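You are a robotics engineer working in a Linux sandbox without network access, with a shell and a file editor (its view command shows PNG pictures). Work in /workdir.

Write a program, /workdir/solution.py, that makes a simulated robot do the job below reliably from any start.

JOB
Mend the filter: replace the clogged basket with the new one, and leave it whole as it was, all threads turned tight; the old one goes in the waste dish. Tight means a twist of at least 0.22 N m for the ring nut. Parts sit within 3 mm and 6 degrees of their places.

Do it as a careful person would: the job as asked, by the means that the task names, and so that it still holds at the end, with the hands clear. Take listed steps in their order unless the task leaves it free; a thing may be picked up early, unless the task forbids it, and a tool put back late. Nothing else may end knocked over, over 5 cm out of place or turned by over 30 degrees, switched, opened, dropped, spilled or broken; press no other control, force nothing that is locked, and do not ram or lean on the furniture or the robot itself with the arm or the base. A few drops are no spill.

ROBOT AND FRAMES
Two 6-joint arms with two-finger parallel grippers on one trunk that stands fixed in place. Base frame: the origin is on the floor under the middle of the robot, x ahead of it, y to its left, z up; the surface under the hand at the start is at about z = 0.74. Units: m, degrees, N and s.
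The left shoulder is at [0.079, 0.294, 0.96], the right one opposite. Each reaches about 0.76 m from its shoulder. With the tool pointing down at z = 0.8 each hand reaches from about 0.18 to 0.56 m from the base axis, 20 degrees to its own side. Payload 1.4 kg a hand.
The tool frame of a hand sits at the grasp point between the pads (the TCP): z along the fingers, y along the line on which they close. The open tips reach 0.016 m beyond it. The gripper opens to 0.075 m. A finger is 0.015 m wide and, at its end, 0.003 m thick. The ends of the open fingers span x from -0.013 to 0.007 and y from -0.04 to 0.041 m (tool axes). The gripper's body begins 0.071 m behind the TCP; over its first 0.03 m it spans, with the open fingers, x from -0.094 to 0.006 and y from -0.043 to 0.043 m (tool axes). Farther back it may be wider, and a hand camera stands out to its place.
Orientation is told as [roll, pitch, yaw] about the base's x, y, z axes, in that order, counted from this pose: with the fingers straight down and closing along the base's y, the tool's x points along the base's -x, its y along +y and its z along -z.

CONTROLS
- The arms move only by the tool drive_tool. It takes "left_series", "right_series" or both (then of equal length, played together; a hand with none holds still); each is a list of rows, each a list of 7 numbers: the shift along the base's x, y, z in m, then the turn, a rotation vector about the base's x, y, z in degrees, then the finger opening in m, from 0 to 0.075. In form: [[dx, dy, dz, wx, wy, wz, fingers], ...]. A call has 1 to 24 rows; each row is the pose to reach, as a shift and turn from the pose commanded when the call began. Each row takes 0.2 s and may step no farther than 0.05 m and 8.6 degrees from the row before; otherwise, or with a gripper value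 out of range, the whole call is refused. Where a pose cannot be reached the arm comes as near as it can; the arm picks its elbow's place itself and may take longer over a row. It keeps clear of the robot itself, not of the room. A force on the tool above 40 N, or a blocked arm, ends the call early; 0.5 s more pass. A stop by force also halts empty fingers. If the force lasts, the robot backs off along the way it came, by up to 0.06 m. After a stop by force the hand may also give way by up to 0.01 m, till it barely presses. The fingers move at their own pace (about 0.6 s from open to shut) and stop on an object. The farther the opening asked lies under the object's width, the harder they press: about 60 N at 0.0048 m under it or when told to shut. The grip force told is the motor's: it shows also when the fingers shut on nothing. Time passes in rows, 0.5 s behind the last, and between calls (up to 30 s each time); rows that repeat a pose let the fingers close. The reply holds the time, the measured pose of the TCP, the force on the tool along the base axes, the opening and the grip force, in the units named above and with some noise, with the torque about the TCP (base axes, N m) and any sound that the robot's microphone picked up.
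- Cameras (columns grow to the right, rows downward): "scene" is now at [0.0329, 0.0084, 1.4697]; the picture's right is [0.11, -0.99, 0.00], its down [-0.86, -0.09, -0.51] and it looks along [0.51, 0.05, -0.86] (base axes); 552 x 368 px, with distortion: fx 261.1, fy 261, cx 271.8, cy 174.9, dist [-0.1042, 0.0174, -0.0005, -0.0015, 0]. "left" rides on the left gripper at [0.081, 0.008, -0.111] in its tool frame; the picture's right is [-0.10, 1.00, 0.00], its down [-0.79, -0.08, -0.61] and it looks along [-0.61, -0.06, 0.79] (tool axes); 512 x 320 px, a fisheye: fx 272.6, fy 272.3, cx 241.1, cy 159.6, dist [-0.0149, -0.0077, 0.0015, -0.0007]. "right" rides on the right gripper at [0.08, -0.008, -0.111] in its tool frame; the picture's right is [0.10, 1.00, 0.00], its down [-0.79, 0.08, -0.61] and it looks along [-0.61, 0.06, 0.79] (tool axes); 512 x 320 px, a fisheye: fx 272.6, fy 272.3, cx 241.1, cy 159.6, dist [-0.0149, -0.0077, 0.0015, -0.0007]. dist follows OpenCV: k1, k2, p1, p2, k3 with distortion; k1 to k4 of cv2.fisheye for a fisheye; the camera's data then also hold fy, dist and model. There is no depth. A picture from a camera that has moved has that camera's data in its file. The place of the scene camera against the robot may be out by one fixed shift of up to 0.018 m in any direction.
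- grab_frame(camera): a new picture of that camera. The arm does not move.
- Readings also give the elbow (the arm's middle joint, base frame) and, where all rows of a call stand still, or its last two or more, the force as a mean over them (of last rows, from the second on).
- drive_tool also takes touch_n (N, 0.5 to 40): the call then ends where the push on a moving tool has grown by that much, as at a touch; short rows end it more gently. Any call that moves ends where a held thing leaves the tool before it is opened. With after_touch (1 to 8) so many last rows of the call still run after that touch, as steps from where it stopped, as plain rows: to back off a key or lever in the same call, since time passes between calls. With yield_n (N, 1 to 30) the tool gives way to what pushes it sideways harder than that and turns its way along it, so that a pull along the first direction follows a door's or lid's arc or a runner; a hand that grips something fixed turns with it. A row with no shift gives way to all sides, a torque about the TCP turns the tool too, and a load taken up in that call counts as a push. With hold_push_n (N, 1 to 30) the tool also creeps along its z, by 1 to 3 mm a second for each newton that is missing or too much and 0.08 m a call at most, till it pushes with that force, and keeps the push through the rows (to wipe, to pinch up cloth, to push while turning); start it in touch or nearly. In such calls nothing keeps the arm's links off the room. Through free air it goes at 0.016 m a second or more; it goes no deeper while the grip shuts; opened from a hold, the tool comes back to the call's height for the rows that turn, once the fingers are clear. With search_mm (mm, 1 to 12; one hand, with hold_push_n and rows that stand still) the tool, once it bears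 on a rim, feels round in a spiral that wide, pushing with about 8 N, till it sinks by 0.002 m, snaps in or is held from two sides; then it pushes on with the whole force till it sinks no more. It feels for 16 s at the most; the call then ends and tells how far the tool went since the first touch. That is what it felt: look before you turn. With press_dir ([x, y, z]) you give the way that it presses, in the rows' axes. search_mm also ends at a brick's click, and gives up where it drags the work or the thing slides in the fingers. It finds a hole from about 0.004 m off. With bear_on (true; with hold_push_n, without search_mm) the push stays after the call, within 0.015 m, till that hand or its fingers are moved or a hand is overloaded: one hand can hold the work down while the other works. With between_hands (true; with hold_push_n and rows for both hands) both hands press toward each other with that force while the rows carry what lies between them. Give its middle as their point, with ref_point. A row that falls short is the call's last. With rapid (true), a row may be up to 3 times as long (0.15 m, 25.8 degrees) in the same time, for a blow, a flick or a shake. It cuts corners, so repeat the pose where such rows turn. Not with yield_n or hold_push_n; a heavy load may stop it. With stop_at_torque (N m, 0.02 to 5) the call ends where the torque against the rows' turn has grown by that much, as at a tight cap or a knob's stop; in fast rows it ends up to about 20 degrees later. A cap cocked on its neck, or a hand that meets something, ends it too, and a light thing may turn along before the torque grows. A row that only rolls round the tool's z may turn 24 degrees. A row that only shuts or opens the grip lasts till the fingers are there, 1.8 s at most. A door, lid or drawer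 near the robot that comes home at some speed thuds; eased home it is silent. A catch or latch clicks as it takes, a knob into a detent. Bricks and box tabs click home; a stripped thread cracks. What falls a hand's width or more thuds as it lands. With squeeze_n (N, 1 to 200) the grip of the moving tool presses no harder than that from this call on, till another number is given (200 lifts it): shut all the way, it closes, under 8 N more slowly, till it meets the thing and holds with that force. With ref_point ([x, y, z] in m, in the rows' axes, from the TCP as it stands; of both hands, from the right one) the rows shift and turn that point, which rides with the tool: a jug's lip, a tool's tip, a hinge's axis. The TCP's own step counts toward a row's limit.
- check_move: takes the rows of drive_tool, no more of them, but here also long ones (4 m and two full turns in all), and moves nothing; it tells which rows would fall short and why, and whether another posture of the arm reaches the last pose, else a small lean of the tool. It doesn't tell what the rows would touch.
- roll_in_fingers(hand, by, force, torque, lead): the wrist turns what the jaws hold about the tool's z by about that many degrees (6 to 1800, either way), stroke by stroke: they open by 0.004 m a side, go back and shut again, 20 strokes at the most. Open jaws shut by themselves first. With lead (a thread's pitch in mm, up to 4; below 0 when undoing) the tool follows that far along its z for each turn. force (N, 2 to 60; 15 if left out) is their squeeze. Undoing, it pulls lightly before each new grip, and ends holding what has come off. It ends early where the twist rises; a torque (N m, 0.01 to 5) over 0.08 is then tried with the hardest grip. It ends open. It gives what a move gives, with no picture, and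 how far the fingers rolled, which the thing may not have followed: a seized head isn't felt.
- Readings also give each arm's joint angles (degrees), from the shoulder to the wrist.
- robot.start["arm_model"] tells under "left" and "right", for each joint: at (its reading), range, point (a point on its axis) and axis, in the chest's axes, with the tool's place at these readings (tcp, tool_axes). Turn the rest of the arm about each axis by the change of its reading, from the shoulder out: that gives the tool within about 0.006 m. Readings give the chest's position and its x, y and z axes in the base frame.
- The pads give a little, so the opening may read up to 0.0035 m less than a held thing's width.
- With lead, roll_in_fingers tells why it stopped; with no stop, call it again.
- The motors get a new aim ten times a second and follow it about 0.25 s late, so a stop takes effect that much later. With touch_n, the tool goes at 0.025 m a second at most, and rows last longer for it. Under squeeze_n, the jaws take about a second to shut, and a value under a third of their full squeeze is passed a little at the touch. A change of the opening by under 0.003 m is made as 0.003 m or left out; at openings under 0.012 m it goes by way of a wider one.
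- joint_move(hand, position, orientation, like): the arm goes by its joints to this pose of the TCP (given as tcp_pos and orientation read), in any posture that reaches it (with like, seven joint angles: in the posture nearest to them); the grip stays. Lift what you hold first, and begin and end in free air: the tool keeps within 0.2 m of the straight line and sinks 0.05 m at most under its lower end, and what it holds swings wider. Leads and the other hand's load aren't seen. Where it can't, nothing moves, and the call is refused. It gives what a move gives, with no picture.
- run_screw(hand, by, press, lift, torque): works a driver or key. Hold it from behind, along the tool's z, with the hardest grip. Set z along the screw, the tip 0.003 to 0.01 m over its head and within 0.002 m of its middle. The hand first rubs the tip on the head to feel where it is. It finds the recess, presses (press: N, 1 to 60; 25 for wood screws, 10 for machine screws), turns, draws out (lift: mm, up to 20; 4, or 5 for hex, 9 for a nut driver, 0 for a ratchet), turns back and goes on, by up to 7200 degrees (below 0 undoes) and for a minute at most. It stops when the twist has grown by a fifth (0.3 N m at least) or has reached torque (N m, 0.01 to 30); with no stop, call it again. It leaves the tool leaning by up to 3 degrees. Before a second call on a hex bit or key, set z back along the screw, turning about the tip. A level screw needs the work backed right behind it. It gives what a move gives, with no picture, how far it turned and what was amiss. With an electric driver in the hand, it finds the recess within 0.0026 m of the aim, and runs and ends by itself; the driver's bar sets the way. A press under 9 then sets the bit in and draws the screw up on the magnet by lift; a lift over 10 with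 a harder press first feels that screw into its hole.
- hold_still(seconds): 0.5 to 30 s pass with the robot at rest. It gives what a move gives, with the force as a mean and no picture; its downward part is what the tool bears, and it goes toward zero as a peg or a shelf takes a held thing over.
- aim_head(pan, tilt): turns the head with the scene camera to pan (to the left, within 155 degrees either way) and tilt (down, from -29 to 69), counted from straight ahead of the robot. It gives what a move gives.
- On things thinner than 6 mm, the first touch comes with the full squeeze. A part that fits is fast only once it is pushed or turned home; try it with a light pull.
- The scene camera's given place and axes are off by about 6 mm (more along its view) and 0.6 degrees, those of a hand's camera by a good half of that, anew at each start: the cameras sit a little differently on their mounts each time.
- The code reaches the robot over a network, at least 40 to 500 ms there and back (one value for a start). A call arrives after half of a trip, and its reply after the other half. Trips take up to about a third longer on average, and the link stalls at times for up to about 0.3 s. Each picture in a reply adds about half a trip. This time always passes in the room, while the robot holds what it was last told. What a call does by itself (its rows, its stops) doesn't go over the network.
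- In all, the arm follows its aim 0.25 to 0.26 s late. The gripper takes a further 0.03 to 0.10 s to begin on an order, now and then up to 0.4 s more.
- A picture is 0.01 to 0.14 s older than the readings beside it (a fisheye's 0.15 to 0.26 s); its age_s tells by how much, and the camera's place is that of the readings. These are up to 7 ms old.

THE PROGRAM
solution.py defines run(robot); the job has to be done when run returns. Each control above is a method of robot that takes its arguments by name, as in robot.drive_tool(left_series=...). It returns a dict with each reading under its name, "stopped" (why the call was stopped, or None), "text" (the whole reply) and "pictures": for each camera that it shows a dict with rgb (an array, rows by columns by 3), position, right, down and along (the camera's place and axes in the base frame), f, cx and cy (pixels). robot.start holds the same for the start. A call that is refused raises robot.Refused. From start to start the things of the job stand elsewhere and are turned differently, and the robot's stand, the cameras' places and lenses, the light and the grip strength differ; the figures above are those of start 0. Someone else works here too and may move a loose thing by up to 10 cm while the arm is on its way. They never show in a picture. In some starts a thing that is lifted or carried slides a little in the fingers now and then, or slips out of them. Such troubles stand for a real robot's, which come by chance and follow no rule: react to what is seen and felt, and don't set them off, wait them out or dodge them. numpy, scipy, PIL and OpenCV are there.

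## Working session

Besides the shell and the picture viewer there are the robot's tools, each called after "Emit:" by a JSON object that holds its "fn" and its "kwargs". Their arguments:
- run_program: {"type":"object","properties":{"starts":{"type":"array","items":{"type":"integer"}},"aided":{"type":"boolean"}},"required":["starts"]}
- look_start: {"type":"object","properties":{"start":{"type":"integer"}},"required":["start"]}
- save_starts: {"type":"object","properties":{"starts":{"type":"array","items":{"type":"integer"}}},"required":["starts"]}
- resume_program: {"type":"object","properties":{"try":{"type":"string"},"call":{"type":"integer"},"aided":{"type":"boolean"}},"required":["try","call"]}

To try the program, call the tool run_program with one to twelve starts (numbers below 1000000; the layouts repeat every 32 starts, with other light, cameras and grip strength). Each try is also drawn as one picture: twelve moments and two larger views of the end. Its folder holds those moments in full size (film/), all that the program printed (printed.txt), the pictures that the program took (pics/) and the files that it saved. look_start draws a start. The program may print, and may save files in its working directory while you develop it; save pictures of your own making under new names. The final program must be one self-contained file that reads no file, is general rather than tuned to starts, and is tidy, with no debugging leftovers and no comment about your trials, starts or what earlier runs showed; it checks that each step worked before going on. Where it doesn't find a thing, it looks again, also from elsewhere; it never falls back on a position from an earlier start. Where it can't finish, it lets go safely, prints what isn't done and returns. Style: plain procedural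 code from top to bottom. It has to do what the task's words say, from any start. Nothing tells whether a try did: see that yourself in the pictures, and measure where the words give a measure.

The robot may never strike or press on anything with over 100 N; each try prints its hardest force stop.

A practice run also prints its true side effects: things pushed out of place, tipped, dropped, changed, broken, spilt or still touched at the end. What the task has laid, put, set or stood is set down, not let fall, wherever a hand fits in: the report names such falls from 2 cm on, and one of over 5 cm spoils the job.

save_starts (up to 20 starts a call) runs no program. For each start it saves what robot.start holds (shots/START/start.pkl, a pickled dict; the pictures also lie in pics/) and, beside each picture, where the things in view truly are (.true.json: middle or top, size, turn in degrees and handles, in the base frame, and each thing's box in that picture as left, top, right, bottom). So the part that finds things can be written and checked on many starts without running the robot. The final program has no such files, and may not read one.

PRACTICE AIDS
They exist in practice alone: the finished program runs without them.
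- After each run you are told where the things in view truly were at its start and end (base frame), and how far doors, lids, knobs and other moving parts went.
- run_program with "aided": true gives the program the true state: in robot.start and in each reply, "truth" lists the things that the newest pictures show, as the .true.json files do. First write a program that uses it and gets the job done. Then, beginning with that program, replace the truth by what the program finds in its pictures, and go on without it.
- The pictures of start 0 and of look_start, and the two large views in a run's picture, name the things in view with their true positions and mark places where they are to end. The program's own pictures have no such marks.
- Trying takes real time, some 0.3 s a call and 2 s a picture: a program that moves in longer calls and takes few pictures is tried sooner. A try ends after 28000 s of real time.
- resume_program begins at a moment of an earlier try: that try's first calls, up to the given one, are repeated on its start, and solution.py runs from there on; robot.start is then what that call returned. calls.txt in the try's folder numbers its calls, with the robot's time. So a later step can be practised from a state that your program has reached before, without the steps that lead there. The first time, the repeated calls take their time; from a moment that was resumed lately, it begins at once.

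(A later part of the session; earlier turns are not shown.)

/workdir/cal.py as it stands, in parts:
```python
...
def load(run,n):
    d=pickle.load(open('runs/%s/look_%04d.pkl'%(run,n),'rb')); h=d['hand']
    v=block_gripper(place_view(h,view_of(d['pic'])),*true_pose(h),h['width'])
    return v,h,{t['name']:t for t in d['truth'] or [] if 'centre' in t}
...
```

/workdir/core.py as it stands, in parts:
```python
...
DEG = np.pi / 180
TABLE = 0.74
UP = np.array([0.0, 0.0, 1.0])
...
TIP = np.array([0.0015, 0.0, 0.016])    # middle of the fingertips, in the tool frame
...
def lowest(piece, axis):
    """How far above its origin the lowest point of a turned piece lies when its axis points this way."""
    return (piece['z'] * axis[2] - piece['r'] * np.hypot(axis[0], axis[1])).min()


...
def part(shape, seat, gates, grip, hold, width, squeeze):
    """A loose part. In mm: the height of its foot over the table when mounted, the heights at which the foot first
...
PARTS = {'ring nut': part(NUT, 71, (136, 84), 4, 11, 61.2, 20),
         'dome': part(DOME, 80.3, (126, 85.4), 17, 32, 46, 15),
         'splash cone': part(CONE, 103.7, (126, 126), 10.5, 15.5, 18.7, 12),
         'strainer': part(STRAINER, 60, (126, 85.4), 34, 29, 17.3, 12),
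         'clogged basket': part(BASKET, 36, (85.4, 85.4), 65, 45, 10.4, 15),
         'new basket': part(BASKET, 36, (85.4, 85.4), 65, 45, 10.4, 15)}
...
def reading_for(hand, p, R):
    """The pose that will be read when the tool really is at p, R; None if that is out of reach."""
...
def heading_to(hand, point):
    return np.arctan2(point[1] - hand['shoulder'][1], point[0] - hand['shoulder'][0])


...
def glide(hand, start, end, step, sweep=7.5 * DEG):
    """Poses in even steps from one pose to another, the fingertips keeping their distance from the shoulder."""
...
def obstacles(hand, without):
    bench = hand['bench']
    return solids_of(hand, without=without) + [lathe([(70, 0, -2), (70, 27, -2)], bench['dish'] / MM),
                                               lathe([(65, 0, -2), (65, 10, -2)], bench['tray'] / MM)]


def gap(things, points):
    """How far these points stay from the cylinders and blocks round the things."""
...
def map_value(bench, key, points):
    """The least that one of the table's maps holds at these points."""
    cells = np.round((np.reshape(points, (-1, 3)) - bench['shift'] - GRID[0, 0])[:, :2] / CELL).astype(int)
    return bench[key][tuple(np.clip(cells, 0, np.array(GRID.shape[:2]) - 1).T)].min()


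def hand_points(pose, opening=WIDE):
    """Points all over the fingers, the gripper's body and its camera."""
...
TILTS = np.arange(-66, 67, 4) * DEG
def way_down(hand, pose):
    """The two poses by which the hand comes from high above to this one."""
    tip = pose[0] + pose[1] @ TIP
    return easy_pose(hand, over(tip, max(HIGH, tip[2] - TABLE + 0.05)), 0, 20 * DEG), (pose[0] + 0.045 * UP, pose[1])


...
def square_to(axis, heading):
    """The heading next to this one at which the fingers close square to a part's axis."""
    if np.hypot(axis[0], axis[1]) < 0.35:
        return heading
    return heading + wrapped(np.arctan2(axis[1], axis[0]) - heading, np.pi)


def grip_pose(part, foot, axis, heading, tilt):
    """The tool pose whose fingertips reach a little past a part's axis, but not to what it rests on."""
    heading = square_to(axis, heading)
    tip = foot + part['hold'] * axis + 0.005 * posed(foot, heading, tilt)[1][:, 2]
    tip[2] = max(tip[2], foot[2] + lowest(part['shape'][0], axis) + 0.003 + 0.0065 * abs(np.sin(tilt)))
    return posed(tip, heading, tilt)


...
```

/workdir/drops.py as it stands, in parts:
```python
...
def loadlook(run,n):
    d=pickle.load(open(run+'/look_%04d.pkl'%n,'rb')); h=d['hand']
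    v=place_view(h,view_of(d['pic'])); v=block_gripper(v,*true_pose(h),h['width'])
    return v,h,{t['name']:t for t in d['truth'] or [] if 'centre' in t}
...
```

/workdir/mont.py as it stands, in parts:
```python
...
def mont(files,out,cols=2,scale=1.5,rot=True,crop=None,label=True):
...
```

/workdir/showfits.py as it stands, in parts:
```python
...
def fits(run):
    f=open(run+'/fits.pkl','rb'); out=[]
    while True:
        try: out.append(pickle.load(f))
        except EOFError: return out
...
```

```bash
cd /workdir; for s in 54 56 58 59 57 60; do echo "=== $s"; ./lg 022_start$s; done
```

```text
=== 54
[2] PLAN [('strainer', 0), ('splash cone', 1)]
[157] DROP strainer [509 110 886]
[158] AGAIN the strainer slipped out of the fingers
[170] AGAIN the strainer did not come between the fingers
[181] poses [439. 205.] 5 14.3s sc 21 match 0.57 tilt 31 [478. 182. 895.] | alt sc 12 match 0.57 tilt 149 [430. 201. 815.]
[184] changes [(276, 796, 0.7), (392, 180, 0.18), (528, 172, 0.75)]
[190] poses [526. 158.] 2 7.4s sc 70 match 0.82 tilt 102 [535. 163. 749.] | alt sc 39 match 0.69 tilt 68 [529. 167. 752.]
[190] FOUND strainer [535 163 753] tilt 102 match 0.81
[190] FAILED the left hand cannot get at the strainer
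=== 56
[2] PLAN [('splash cone', 0), ('clogged basket', 0)]
[134] DROP splash cone [523 455 885]
[135] AGAIN the splash cone slipped out of the fingers
[143] poses [523. 455.] 1 4.0s sc 8 match 0.55 tilt 53 [511. 459. 775.] | alt sc 6 match 0.54 tilt 58 [527. 432. 768.]
[146] changes [(168, 796, 0.59), (232, 796, 0.79), (620, 580, 0.7)]
[152] poses [626. 581.] 1 3.4s sc 46 match 0.83 tilt 2 [639. 593. 749.] | alt sc 20 match 0.64 tilt 160 [636. 592. 741.]
[152] FOUND splash cone [638 592 749] tilt 1.80 match 0.83
[153] TAKE splash cone [638 592 740 ] [0.03 0.00 0.99] swing -0.01 tilt 46.0
[167] STAND splash cone [366 557 740. ] swing 0.0 tilt 46.0 of 46.30
[185] poses [367. 557.] 1 3.8s sc 76 match 0.92 tilt 1 [370. 560. 750.] | alt sc 39 match 0.74 tilt 172 [372. 563. 731.]
[185] FOUND splash cone [370 560 749] tilt 1.25 match 0.92
[219] DROP clogged basket [515 169 855]
[220] AGAIN the clogged basket slipped out of the fingers
[231] poses [515. 168.] 2 20.7s sc 17 match 0.62 tilt 96 [526. 225. 759.] | alt sc 13 match 0.55 tilt 59 [508. 226. 769.]
[234] changes [(156, 796, 0.43), (232, 796, 0.8)]
[240] poses [541. 265.] 5 57.6s sc 12 match 0.53 tilt 23 [549. 272. 869.] | alt sc 12 match 0.53 tilt 68 [608. 237. 889.]
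[251] poses [515. 168.] 2 12.0s sc 9 match 0.54 tilt 42 [512. 189. 793.] | alt sc 3 match 0.52 tilt 153 [495. 208. 814.]
[254] changes [(100, 608, 0.33), (124, 476, 0.25), (132, 428, 0.23), (156, 796, 0.64), (232, 796, 0.8), (280, 796, 0.8), (376, 780, 0.68), (424, 704, 0.75), (456, 796, 0.
[260] poses [541. 265.] 5 11.9s sc 8 match 0.60 tilt 70 [529. 251. 823.] | alt sc 3 match 0.54 tilt 58 [526. 265. 806.]
[260] FAILED the clogged basket is not to be found
=== 58
[2] PLAN [('splash cone', 0), ('strainer', 1)]
[138] DROP splash cone [ 4.39e+02 -6.36e-01 8.83e+02]
[139] AGAIN the splash cone slipped out of the fingers
[150] poses [439. -1.] 2 5.1s sc 68 match 0.89 tilt 138 [480. 43. 781.] | alt sc 15 match 0.59 tilt 11 [487. 45. 782.]
[150] FOUND splash cone [480 43.30 781] tilt 137 match 0.88
[152] TAKE splash cone [483 48.56 788] [-0.37 -0.56 -0.74] swing -92.84 tilt -38.0
[169] STAND splash cone [356 3.11 740. ] swing 0.0 tilt 46.0 of 67.36
[185] poses [357. 3.] 1 3.8s sc 77 match 0.94 tilt 1 [351. 1. 751.] | alt sc 37 match 0.72 tilt 173 [354. -1. 732.]
[185] FOUND splash cone [3.50e+02 6.28e-01 7.51e+02] tilt 0.73 match 0.93
[325] DROP strainer [467 33.10 880]
[326] AGAIN the strainer slipped out of the fingers
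[337] poses [468. 33.] 2 7.7s sc 12 match 0.63 tilt 17 [525. 60. 804.] | alt sc 9 match 0.63 tilt 134 [518. 63. 793.]
[340] changes [(260, 796, 0.56), (488, -219, 0.25), (500, 280, 0.73), (536, -155, 0.17), (628, 796, 0.55)]
[346] poses [490. 276.] 1 5.1s sc 16 match 0.56 tilt 126 [478. 284. 759.] | alt sc -4 match 0.48 tilt 51 [520. 273. 767.]
[352] poses [502. 89.] 5 14.4s sc 23 match 0.65 tilt 155 [549. 62. 917.] | alt sc 18 match 0.57 tilt 42 [488. 95. 837.]
[358] poses [ 526. -160.] 1 4.7s sc 19 match 0.61 tilt 45 [ 518. -161. 769.] | alt sc 17 match 0.62 tilt 51 [ 495. -193. 776.]
[364] poses [ 478. -224.] 1 4.1s sc 32 match 0.75 tilt 52 [ 503. -210. 765.] | alt sc 21 match 0.65 tilt 53 [ 484. -231. 753.]
[364] FOUND strainer [ 503 -209 766] tilt 52.31 match 0.74
[364] FAILED the left hand cannot get at the strainer
=== 59
[2] PLAN [('new basket', 0), ('clogged basket', 0)]
[170] DROP clogged basket [379 -13.58 865]
[171] AGAIN the clogged basket slipped out of the fingers
[179] poses [380. -14.] 1 11.3s sc 133 match 0.91 tilt 100 [334. 28. 753.] | alt sc 11 match 0.54 tilt 45 [369. 6. 760.]
[179] FOUND clogged basket [334 27.93 753] tilt 100 match 0.91
[187] poses [380. -14.] 1 11.3s sc 121 match 0.89 tilt 101 [332. 32. 753.] | alt sc 24 match 0.58 tilt 128 [328. 25. 763.]
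[187] FOUND clogged basket [332 32.18 753] tilt 101 match 0.88
[187] FAILED the right hand cannot get at the clogged basket
=== 57
[2] PLAN [('new basket', 0), ('clogged basket', 0)]
[181] DROP clogged basket [345 24.24 868 ]
[182] AGAIN the clogged basket slipped out of the fingers
[190] poses [346. 23.] 1 11.1s sc 8 match 0.53 tilt 79 [403. -21. 758.] | alt sc 6 match 0.52 tilt 47 [427. 17. 779.]
[193] changes [(100, -403, 0.18), (168, 796, 0.22), (264, 796, 0.73), (380, 100, 0.3), (408, 508, 0.18), (436, -7, 0.75), (628, 796, 0.51), (768, -500, 0.18), (824, -500,
[199] poses [428. -9.] 1 11.8s sc 103 match 0.90 tilt 101 [457. 6. 750.] | alt sc 28 match 0.59 tilt 68 [452. 10. 762.]
[199] FOUND clogged basket [457 5.58 752] tilt 100 match 0.90
[200] TAKE clogged basket [417 -12.58 761] [ 0.89 0.40 -0.18] swing 65.49 tilt 2.0
[215] STAND clogged basket [422 468 740. ] swing -90.0 tilt 2.0 of 101
[233] poses [423. 469.] 1 11.7s sc 112 match 0.89 tilt 102 [423. 471. 751.] | alt sc 56 match 0.71 tilt 113 [419. 462. 759.]
[233] FOUND clogged basket [423 470 753] tilt 101 match 0.89
[234] TAKE clogged basket [404 510 762] [ 0.41 -0.88 -0.20] swing -96.53 tilt -38.0
[250] STAND clogged basket [422 468 740. ] swing 0.0 tilt 58.0 of 62.34
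[267] poses [423. 469.] 1 11.7s sc 117 match 0.83 tilt 3 [436. 468. 776.] | alt sc 4 match 0.51 tilt 31 [403. 463. 795.]
[267] FOUND clogged basket [435 468 785] tilt 3.48 match 0.82
[309] DROP new basket [434 196 858]
[310] AGAIN the new basket slipped out of the fingers
[321] poses [435. 197.] 2 19.2s sc 101 match 0.81 tilt 71 [433. 208. 769.] | alt sc 27 match 0.60 tilt 91 [437. 186. 769.]
[321] FOUND new basket [432 207 770] tilt 71.37 match 0.80
[322] TAKE new basket [431 250 756] [ 0.01 -0.94 0.31] swing 98.79 tilt 26.0
[328] AGAIN the new basket is not where it seemed to be
[338] poses [430. 247.] 2 19.6s sc 82 match 0.76 tilt 74 [428. 205. 776.] | alt sc 32 match 0.59 tilt 49 [423. 209. 779.]
[338] FOUND new basket [428 204 775] tilt 74.26 match 0.76
[339] TAKE new basket [425 247 763] [ 0.06 -0.96 0.27] swing -77.74 tilt 2.0
[361] STAND new basket [540 299 740. ] swing 0.0 tilt 54.0 of 72.13
[379] poses [540. 300.] 1 12.3s sc 81 match 0.80 tilt 101 [579. 346. 756.] | alt sc 34 match 0.60 tilt 47 [553. 322. 781.]
[379] FOUND new basket [579 346 756] tilt 100 match 0.79
[380] TAKE new basket [570 302 764] [ 0.19 0.96 -0.18] swing -101 tilt 2.0
[400] STAND new basket [540 299 740. ] swing -90.0 tilt 10.0 of -88.38
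[419] poses [540. 300.] 1 11.3s sc 102 match 0.85 tilt 103 [540. 294. 756.] | alt sc 37 match 0.60 tilt 55 [539. 288. 760.]
[419] FOUND new basket [539 294 756] tilt 103 match 0.84
[420] TAKE new basket [537 250 766] [ 0.06 0.97 -0.23] swing 92.31 tilt -18.0
[438] STAND new basket [422 468 740. ] swing -90.0 tilt -18.0 of 82.21
[455] poses [423. 469.] 1 11.3s sc 112 match 0.89 tilt 102 [423. 471. 755.] | alt sc 42 match 0.63 tilt 80 [421. 464. 762.]
[455] FOUND new basket [422 470 755. ] tilt 101 match 0.88
[456] TAKE new basket [403 510 763] [ 0.43 -0.87 -0.19] swing -95.24 tilt -42.0
[474] AGAIN the new basket did not come between the fingers
[484] poses [405. 510.] 1 13.3s sc 115 match 0.85 tilt 101 [408. 464. 754.] | alt sc 18 match 0.54 tilt 57 [382. 464. 781.]
[484] FOUND new basket [408 463 754] tilt 101 match 0.84
[485] TAKE new basket [387 502 763] [ 0.46 -0.86 -0.19] swing -93.47 tilt -38.0
[508] STAND new basket [540 299 740. ] swing 0.0 tilt 54.0 of 61.80
[525] poses [540. 300.] 1 12.0s sc 114 match 0.79 tilt 2 [523. 307. 789.] | alt sc 14 match 0.54 tilt 42 [514. 305. 779.]
[525] FOUND new basket [522 307 789] tilt 1.63 match 0.79
=== 60
[2] PLAN [('splash cone', 0), ('strainer', 0)]
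[144] DROP splash cone [387 72.33 880]
[145] AGAIN the splash cone slipped out of the fingers
[153] poses [387. 72.] 1 3.7s sc 65 match 0.90 tilt 109 [442. 119. 750.] | alt sc 14 match 0.59 tilt 55 [438. 120. 753.]
[153] FOUND splash cone [441 119 752] tilt 108 match 0.89
[154] TAKE splash cone [446 126 755] [-0.55 -0.76 -0.31] swing -101 tilt -42.0
[172] AGAIN the splash cone did not come between the fingers
[186] poses [444. 128.] 2 4.9s sc 71 match 0.88 tilt 111 [454. 124. 748.] | alt sc 12 match 0.57 tilt 155 [450. 126. 737.]
[186] FOUND splash cone [454 123 752 ] tilt 110 match 0.87
[187] TAKE splash cone [457 132 755] [-0.31 -0.88 -0.35] swing -86.56 tilt -30.0
[210] STAND splash cone [387 70.76 740. ] swing -90.0 tilt -18.0 of 80.22
[213] STOP stopped in row 14 (left hand): the held thing left the tool; the commanded pose is now the measured one
[213] AGAIN the splash cone slipped out of the fingers
[222] poses [362. 80.] 1 3.9s sc 4 match 0.52 tilt 94 [308. 6. 754.] | alt sc -2 match 0.49 tilt 73 [312. 11. 754.]
[225] changes [(164, 796, 0.33), (264, 744, 0.25), (308, 8, 0.64), (456, -11, 0.65), (464, 184, 0.18), (472, -131, 0.63), (536, -123, 0.64)]
[231] poses [306. 9.] 1 3.9s sc 62 match 0.88 tilt 110 [315. 5. 745.] | alt sc 15 match 0.59 tilt 78 [311. 4. 743.]
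[231] FOUND splash cone [315 4.92 752] tilt 109 match 0.88
[232] TAKE splash cone [319 -3.11 755] [-0.39 0.85 -0.33] swing -15.76 tilt 42.0
[245] STAND splash cone [387 70.76 740. ] swing -80.0 tilt -46.0 of -64.97
[263] poses [388. 71.] 1 3.7s sc 72 match 0.92 tilt 1 [385. 64. 751.] | alt sc 38 match 0.73 tilt 171 [389. 63. 731.]
[263] FOUND splash cone [384 63.71 750 ] tilt 0.67 match 0.92
[274] DROP strainer [467 328 881]
[275] AGAIN the strainer slipped out of the fingers
```

```bash
cd /workdir && cat > lastlooks.py <<'EOF'
import sys,pickle,glob,cv2,numpy as np
from mont import mont
ims=[]
for a in sys.argv[1:]:
    run,ns=a.split(':')
    for n in ns.split(','):
        f=sorted(glob.glob('runs/%s/look_*.pkl'%run)); f=min(f,key=lambda x:abs(int(x[-8:-4])-int(n)))
        im=pickle.load(open(f,'rb'))['pic']['rgb'][::-1,::-1,::-1].copy()
        cv2.putText(im,'%s %s'%(run,f[-8:-4]),(3,14),0,0.5,(0,255,255),1); ims.append(im)
mont(ims,'tmp/a.png',3,1,rot=False)
EOF
python3 lastlooks.py 022_start54:186,188,190 022_start56:236,238,240 022_start58:333,335,350 022_start59:175,177,179; grep -E "truth" runs/022_start58/log.txt | tail -3;  python3 - <<'EOF'
import pickle,glob
for f in sorted(glob.glob('/workdir/runs/022_start58/look_03[2-6]*.pkl')):
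    d=pickle.load(open(f,'rb')); print(f[-8:-4],[(t['centre'],t['tilt']) for t in d['truth'] if t['name']=='coarse strainer'],end='; ')
EOF
```

```text
[313]    truth unit [498.  88. 783.] -32.0 0
[327]    truth strainer [119. 169.  59.] 18.0 101
[364]    truth strainer [119. 169.  59.] 18.0 101
0320 [([0.413, -0.054, 0.762], 0)]; 0327 [([0.119, 0.169, 0.059], 101)]; 0330 [([0.119, 0.169, 0.059], 101)]; 0331 [([0.119, 0.169, 0.059], 101)]; 0333 [([0.119, 0.169, 0.059], 101)]; 0335 [([0.119, 0.169, 0.059], 101)]; 0337 [([0.119, 0.169, 0.059], 101)]; 0342 [([0.119, 0.169, 0.059], 101)]; 0344 [([0.119, 0.169, 0.059], 101)]; 0346 [([0.119, 0.169, 0.059], 101)]; 0348 [([0.119, 0.169, 0.059], 101)]; 0350 [([0.119, 0.169, 0.059], 101)]; 0352 [([0.119, 0.169, 0.059], 101)]; 0354 [([0.119, 0.169, 0.059], 101)]; 0356 [([0.119, 0.169, 0.059], 101)]; 0358 [([0.119, 0.169, 0.059], 101)]; 0360 [([0.119, 0.169, 0.059], 101)]; 0362 [([0.119, 0.169, 0.059], 101)]; 0364 [([0.119, 0.169, 0.059], 101)]; 
```

View /workdir/tmp/a.png

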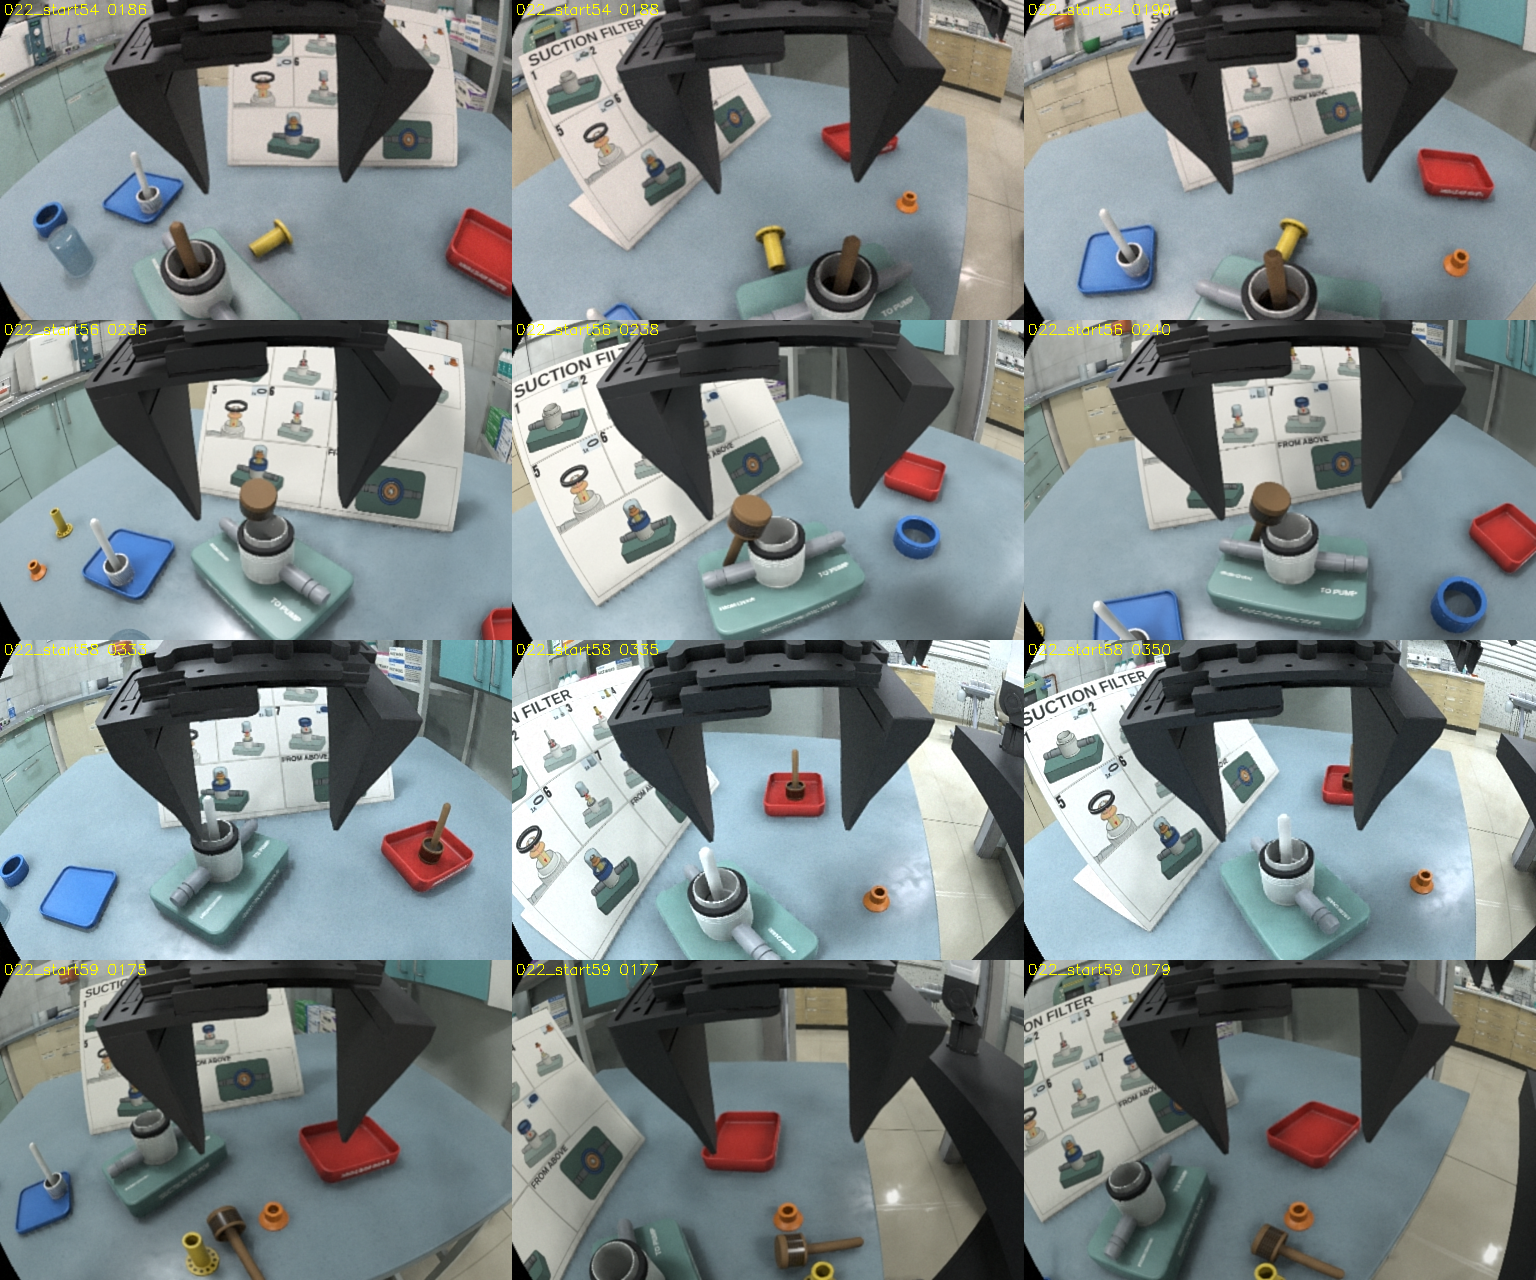

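```bash
cd /workdir && cat > t20.py <<'EOF'
import sys,pickle,collections
from drops import *
import core
def lastfit(run,n):
    f=open(run+'/fits.pkl','rb'); out=None
    while True:
        try: e=pickle.load(f)
        except EOFError: return out
        if e[0]==n and e[8]: out=e[8]
for run,n,name in (('runs/022_start54',190,'strainer'),('runs/022_start59',179,'clogged basket')):
    v,h,T=loadlook(run,n); fit=lastfit(run,n); part=PARTS[name]; foot,axis=fit['p'],fit['R'][:,2]
    foot=foot+max(TABLE-foot[2]-lowest(part['shape'][0],axis),0)*UP
    things=obstacles(h,name); straight=heading_to(h,foot); floor=min(foot[2] + lowest(part['shape'][0], axis), TABLE + 0.028)
    print(name,foot,axis,h['bench']['places'])
    for opening in (2*part['radius']+0.016,part['width']+0.018):
      for heading in {round(square_to(axis, straight + swing * DEG), 3) for swing in range(-90, 91, 30)}:
        print('opening',opening,'swing',(heading-straight)/DEG)
        for tilt in TILTS[::3]:
            pose=grip_pose(part,foot,axis,heading,tilt); pts=hand_points(pose,opening)
            leeway = 0.05 * np.linalg.norm(pts - pose[0] - pose[1] @ TIP, axis=1)
            top,hover=way_down(h,pose); path = [hand_points(step, opening) for step in glide(h, top, hover, 0.02) + glide(h, hover, pose, 0.015)]
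            print('  %4.0f floor %5.1f gap %5.1f reach %d path %5.1f apart %5.1f'%(tilt/DEG,((pts[:,2]-leeway).min()-floor)*1e3,gap(things,pts)*1e3,reading_for(h,*pose) is not None,gap(things,path)*1e3,map_value(h['bench'],'apart',path)*1e3))
EOF
python3 t20.py
```

```text
strainer [0.54964205 0.14795393 0.75765512] [-0.6737624   0.7085784  -0.20966851] {'new basket': array([0.55680523, 0.34501596, 0.7511691 ]), 'ring nut': array([0.46935253, 0.51448878, 0.73938617]), 'dome': array([0.43156347, 0.39970025, 0.73742431]), 'splash cone': array([ 4.14461969e-01, -2.29649154e-05,  7.41793925e-01])}
opening 0.050100000000000006 swing -29.205333318495928
   -66 floor -49.1 gap  27.8 reach 0 path  27.8 apart  48.8
   -54 floor -24.3 gap  27.3 reach 0 path  27.3 apart  50.4
   -42 floor   1.8 gap  27.0 reach 0 path  27.0 apart  55.2
   -30 floor   2.3 gap  27.1 reach 0 path  27.1 apart  59.9
   -18 floor   3.3 gap  10.3 reach 0 path  10.3 apart  64.7
    -6 floor   4.5 gap  -6.8 reach 0 path  -6.8 apart  71.2
     6 floor   4.6 gap -12.7 reach 1 path -12.7 apart  80.8
    18 floor   3.6 gap  -8.1 reach 1 path  -8.1 apart  92.0
    30 floor   2.9 gap -13.2 reach 1 path -13.2 apart 100.0
    42 floor   2.5 gap -10.2 reach 1 path -10.2 apart 103.9
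    54 floor -23.5 gap  -7.6 reach 1 path -12.0 apart 107.9
    66 floor -52.0 gap  -7.0 reach 1 path -14.9 apart 107.9
opening 0.050100000000000006 swing 150.81800591160874
   -66 floor -49.1 gap -12.9 reach 0 path -20.2 apart  75.2
   -54 floor -24.3 gap  -7.9 reach 0 path -18.6 apart  79.2
   -42 floor   1.8 gap -13.7 reach 0 path -16.3 apart  83.1
   -30 floor   2.3 gap -19.4 reach 0 path -19.4 apart  85.5
   -18 floor   3.3 gap -14.8 reach 0 path -14.8 apart  88.8
    -6 floor   4.5 gap  -2.3 reach 0 path  -2.3 apart  82.4
     6 floor   4.6 gap -13.5 reach 0 path -13.5 apart  73.5
    18 floor   3.6 gap   6.3 reach 0 path   6.3 apart  64.0
    30 floor   2.9 gap  22.3 reach 0 path  22.3 apart  60.8
    42 floor   2.5 gap  26.3 reach 0 path  26.3 apart  57.6
    54 floor -23.5 gap  26.7 reach 0 path  26.7 apart  56.8
    66 floor -52.0 gap  27.4 reach 0 path  27.4 apart  64.0
opening 0.0353 swing -29.205333318495928
   -66 floor -49.1 gap  28.9 reach 0 path  28.9 apart  48.8
   -54 floor -24.3 gap  28.3 reach 0 path  28.3 apart  50.4
   -42 floor   1.8 gap  28.1 reach 0 path  28.1 apart  55.2
   -30 floor   2.7 gap  28.2 reach 0 path  28.2 apart  59.9
   -18 floor   3.6 gap  10.3 reach 0 path  10.3 apart  64.7
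    -6 floor   4.8 gap  -6.8 reach 0 path  -6.8 apart  71.2
     6 floor   4.9 gap -12.7 reach 1 path -12.7 apart  80.8
    18 floor   3.9 gap  -8.1 reach 1 path  -8.1 apart  92.0
    30 floor   3.2 gap -13.2 reach 1 path -13.2 apart 100.0
    42 floor   2.8 gap -10.2 reach 1 path -10.2 apart 103.9
    54 floor -23.5 gap  -7.6 reach 1 path -12.0 apart 107.9
    66 floor -52.0 gap  -7.0 reach 1 path -14.9 apart 107.9
opening 0.0353 swing 150.81800591160874
   -66 floor -49.1 gap -12.9 reach 0 path -20.2 apart  75.2
   -54 floor -24.3 gap  -7.9 reach 0 path -17.8 apart  79.2
   -42 floor   1.8 gap -13.7 reach 0 path -18.4 apart  83.1
   -30 floor   2.7 gap -19.4 reach 0 path -20.1 apart  85.5
   -18 floor   3.6 gap -14.8 reach 0 path -14.8 apart  88.8
    -6 floor   4.8 gap  -2.3 reach 0 path  -2.3 apart  82.4
     6 floor   4.9 gap -13.5 reach 0 path -13.5 apart  73.5
    18 floor   3.9 gap   6.3 reach 0 path   6.3 apart  64.0
    30 floor   3.2 gap  23.3 reach 0 path  23.3 apart  60.8
    42 floor   2.8 gap  27.3 reach 0 path  27.3 apart  57.6
    54 floor -23.5 gap  27.7 reach 0 path  27.7 apart  56.8
    66 floor -52.0 gap  28.5 reach 0 path  28.5 apart  64.0
clogged basket [0.37688199 0.03991977 0.76114453] [-0.94775395 -0.26683149 -0.17482392] {'new basket': array([0.46177869, 0.28873253, 0.74835492]), 'ring nut': array([0.46936938, 0.51445885, 0.73774228]), 'dome': array([0.37506207, 0.48347463, 0.73676159]), 'splash cone': array([ 0.37232651, -0.01475519,  0.74100212]), 'strainer': array([0.33576085, 0.06788182, 0.73953873])}
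opening 0.0502 swing 55.06366420085321
   -66 floor -47.7 gap  -9.9 reach 0 path  -9.9 apart 152.0
   -54 floor -22.8 gap -10.4 reach 0 path -10.4 apart 148.0
   -42 floor   3.2 gap  -9.3 reach 0 path  -9.3 apart 146.4
   -30 floor   3.8 gap  -8.8 reach 1 path  -8.8 apart 150.4
   -18 floor   4.7 gap -10.1 reach 1 path -10.1 apart 157.6
    -6 floor   5.9 gap -10.2 reach 1 path -10.2 apart 168.8
     6 floor   6.1 gap  -8.4 reach 1 path  -8.4 apart 184.0
    18 floor   5.0 gap  -8.8 reach 1 path  -8.8 apart 204.0
    30 floor   4.3 gap  -8.7 reach 1 path  -8.7 apart 207.2
    42 floor   3.9 gap  -6.9 reach 1 path  -6.9 apart 211.9
    54 floor -22.0 gap  -5.3 reach 1 path  -5.3 apart 211.2
    66 floor -50.5 gap  -5.0 reach 1 path  -5.0 apart 215.9
opening 0.0502 swing -124.90237924973836
   -66 floor -47.7 gap  -4.9 reach 1 path  -4.9 apart 204.0
   -54 floor -22.8 gap  -5.1 reach 1 path  -5.1 apart 204.0
   -42 floor   3.2 gap  -5.2 reach 1 path  -5.2 apart 208.0
   -30 floor   3.8 gap  -5.2 reach 1 path  -5.2 apart 208.0
   -18 floor   4.7 gap  -5.0 reach 1 path  -5.0 apart 200.8
    -6 floor   5.9 gap  -6.4 reach 1 path  -6.4 apart 180.7
     6 floor   6.1 gap  -9.1 reach 1 path  -9.1 apart 163.2
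    18 floor   5.0 gap -10.4 reach 0 path -10.4 apart 147.9
    30 floor   4.3 gap -10.0 reach 0 path -10.0 apart 140.7
    42 floor   3.9 gap -12.9 reach 0 path -12.9 apart 136.7
    54 floor -22.0 gap -10.1 reach 0 path -10.1 apart 140.7
    66 floor -50.5 gap -10.3 reach 0 path -12.1 apart 147.9
opening 0.0284 swing 55.06366420085321
   -66 floor -47.7 gap   0.7 reach 0 path  -2.9 apart 152.0
   -54 floor -22.8 gap  -0.1 reach 0 path  -8.1 apart 148.0
   -42 floor   3.3 gap  -8.2 reach 0 path  -8.2 apart 146.4
   -30 floor   4.3 gap  -0.7 reach 1 path  -0.7 apart 150.4
   -18 floor   5.2 gap   0.3 reach 1 path   0.3 apart 157.6
    -6 floor   6.5 gap  -1.1 reach 1 path  -1.1 apart 168.8
     6 floor   6.6 gap  -0.8 reach 1 path  -0.8 apart 184.0
    18 floor   5.6 gap   1.0 reach 1 path   1.0 apart 204.0
    30 floor   4.8 gap   0.5 reach 1 path   0.5 apart 207.2
    42 floor   4.4 gap   2.0 reach 1 path   2.0 apart 211.9
    54 floor -22.0 gap   4.6 reach 1 path   4.6 apart 211.2
    66 floor -50.5 gap   5.3 reach 1 path   5.3 apart 215.9
opening 0.0284 swing -124.90237924973836
   -66 floor -47.7 gap   5.4 reach 1 path   5.4 apart 204.0
   -54 floor -22.8 gap   5.3 reach 1 path   5.3 apart 204.0
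   -42 floor   3.3 gap   5.3 reach 1 path   5.3 apart 208.0
   -30 floor   4.3 gap   5.1 reach 1 path   5.1 apart 208.0
   -18 floor   5.2 gap   4.4 reach 1 path   4.4 apart 200.8
    -6 floor   6.5 gap   1.2 reach 1 path   1.2 apart 180.7
     6 floor   6.6 gap  -0.8 reach 1 path  -0.8 apart 163.2
    18 floor   5.6 gap  -1.1 reach 0 path  -1.1 apart 147.9
    30 floor   4.8 gap  -0.8 reach 0 path  -0.8 apart 140.7
    42 floor   4.4 gap -12.9 reach 0 path -12.9 apart 136.7
    54 floor -22.0 gap  -4.7 reach 0 path  -8.8 apart 140.7
    66 floor -50.5 gap   0.5 reach 0 path -12.1 apart 147.9
```

```bash
cd /workdir && grep -E "^\[(15[4-9]|16[0-9]|17[0-2]|20[0-9]|21[0-3])\]" runs/022_start60/log.txt | grep -vE "check|poses" | cut -c1-220; echo; grep -E "^\[(45[6-9]|46[0-9]|47[0-4])\]" runs/022_start57/log.txt | cut -c1-220;  grep -A12 -E "^\[474\]" runs/022_start57/text.txt | grep -E "width|finger"; grep -A12 -E "^\[172\]" runs/022_start60/text.txt | grep -E "width|finger"; grep -E "^\[(32[2-8]|379)\]" runs/022_start57/log.txt | cut -c1-220; python3 lastlooks.py 022_start60:160,164,205 022_start57:462,466,328
```

```text
[154] TAKE splash cone [446.959  126.5294 755.8513] [-0.5542 -0.7692 -0.3183] swing -101.5933 tilt -42.0
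[158]   fit 1 match 0.81 n 87 |z| 0.9 d [-2.7  1.4 -1.6] [ 1.9 -0.9 -1. ]
[160]   fit 1 match 0.70 n 105 |z| 0.6 d [-0.3  0.2 -1.1] [ 0.6 -0.8  0.7]
[171] at t 297.5 tip [439.2 117.7 751.5] [  -0.    43.  -126.6] aim-read [-11.3   9.4 -52.7] [-1.7  1.1  1.5] F [-1.6 -0.4 21. ] T [-1.53  1.87  0.14] w 0.0483 0.1
[171]    truth splash cone [443. 125. 752.] 105.0 110
[172] AGAIN the splash cone did not come between the fingers
[204] at t 346.7 tip [452.2 118.  741.8] [   3.4   29.7 -109.8] aim-read [-29.5   4.1 -42.7] [-0.1  8.3 -0.8] F [ 1.8 -0.7 11.3] T [-0.68  0.09  0.28] w 0.0481 0.7
[204]    truth splash cone [453. 130. 752.] 121.0 110
[205] gripped t 350.1 tip [445.  119.4 740.1] [  -0.3   31.1 -114.1] aim-read [-22.6   3.2 -40.8] [-2.4  5.9  1.7] F [ 1.9 -0.6  9.9] T [0.   0.02 0.05] w 0.0181 7.9
[209]   fit 1 match 0.88 n 98 |z| 2.7 d [-0.7 -0.1 -2.2] [-0.9 -0.5  0.1]
[209]   fit 1 match 0.88 n 98 |z| 1.1 d [-0.5 -0.2 -2.4] [-0.9 -0.7  0.1]
[210] STAND splash cone [387.6608  70.7694 740.    ] swing -90.0 tilt -18.0 of 80.2228
[210]    truth splash cone [369. 134. 888.] -68.0 58
[213] STOP stopped in row 14 (left hand): the held thing left the tool; the commanded pose is now the measured one
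[213] TEXT stopped in row 14 (left hand): the held thing left the tool; the commanded pose is now the measured one
[213] AGAIN the splash cone slipped out of the fingers

[456] TAKE new basket [403.5297 510.1178 763.9738] [ 0.4334 -0.8787 -0.1999] swing -95.2415 tilt -42.0
[460]   fit 1 match 0.90 n 168 |z| 0.5 d [1.1 0.4 1.8] [-0.3  0.2 -1.3]
[462]   fit 1 match 0.89 n 202 |z| 0.9 d [ 0.4 -0.5  2.1] [1.4 0.6 0.2]
[473] at t 832.3 tip [424.5 475.1 761. ] [  0.1  43.3 -65.8] aim-read [-11.2 -14.5 -53.8] [-3.8 -1.8  2.3] F [ 1.4  3.7 19.7] T [-2.12 -0.25  0.25] w 0.0509 0.0
[473]    truth new basket [420. 462. 753.] 35.0 100
[474] AGAIN the new basket did not come between the fingers
left_width: 0.0
left_finger_force: 25.7
left_width: 0.0005
left_finger_force: 4.4
[322] TAKE new basket [431.8562 250.0786 756.2046] [ 0.0188 -0.9475  0.3193] swing 98.7907 tilt 26.0
[326]   fit 1 match 0.77 n 88 |z| 0.7 d [-1.9 -2.8  1.5] [1.1 0.3 0.7]
[328]   fit None
[328] AGAIN the new basket is not where it seemed to be
[379]   poses [540. 300.] 1 12.3s sc 81 match 0.80 tilt 101 [579. 346. 756.] | alt sc 34 match 0.60 tilt 47 [553. 322. 781.]
[379] FOUND new basket [579.2464 346.1167 756.3928] tilt 100.551 match 0.7951
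[379]    truth new basket [574. 338. 753.] -179.0 101
```

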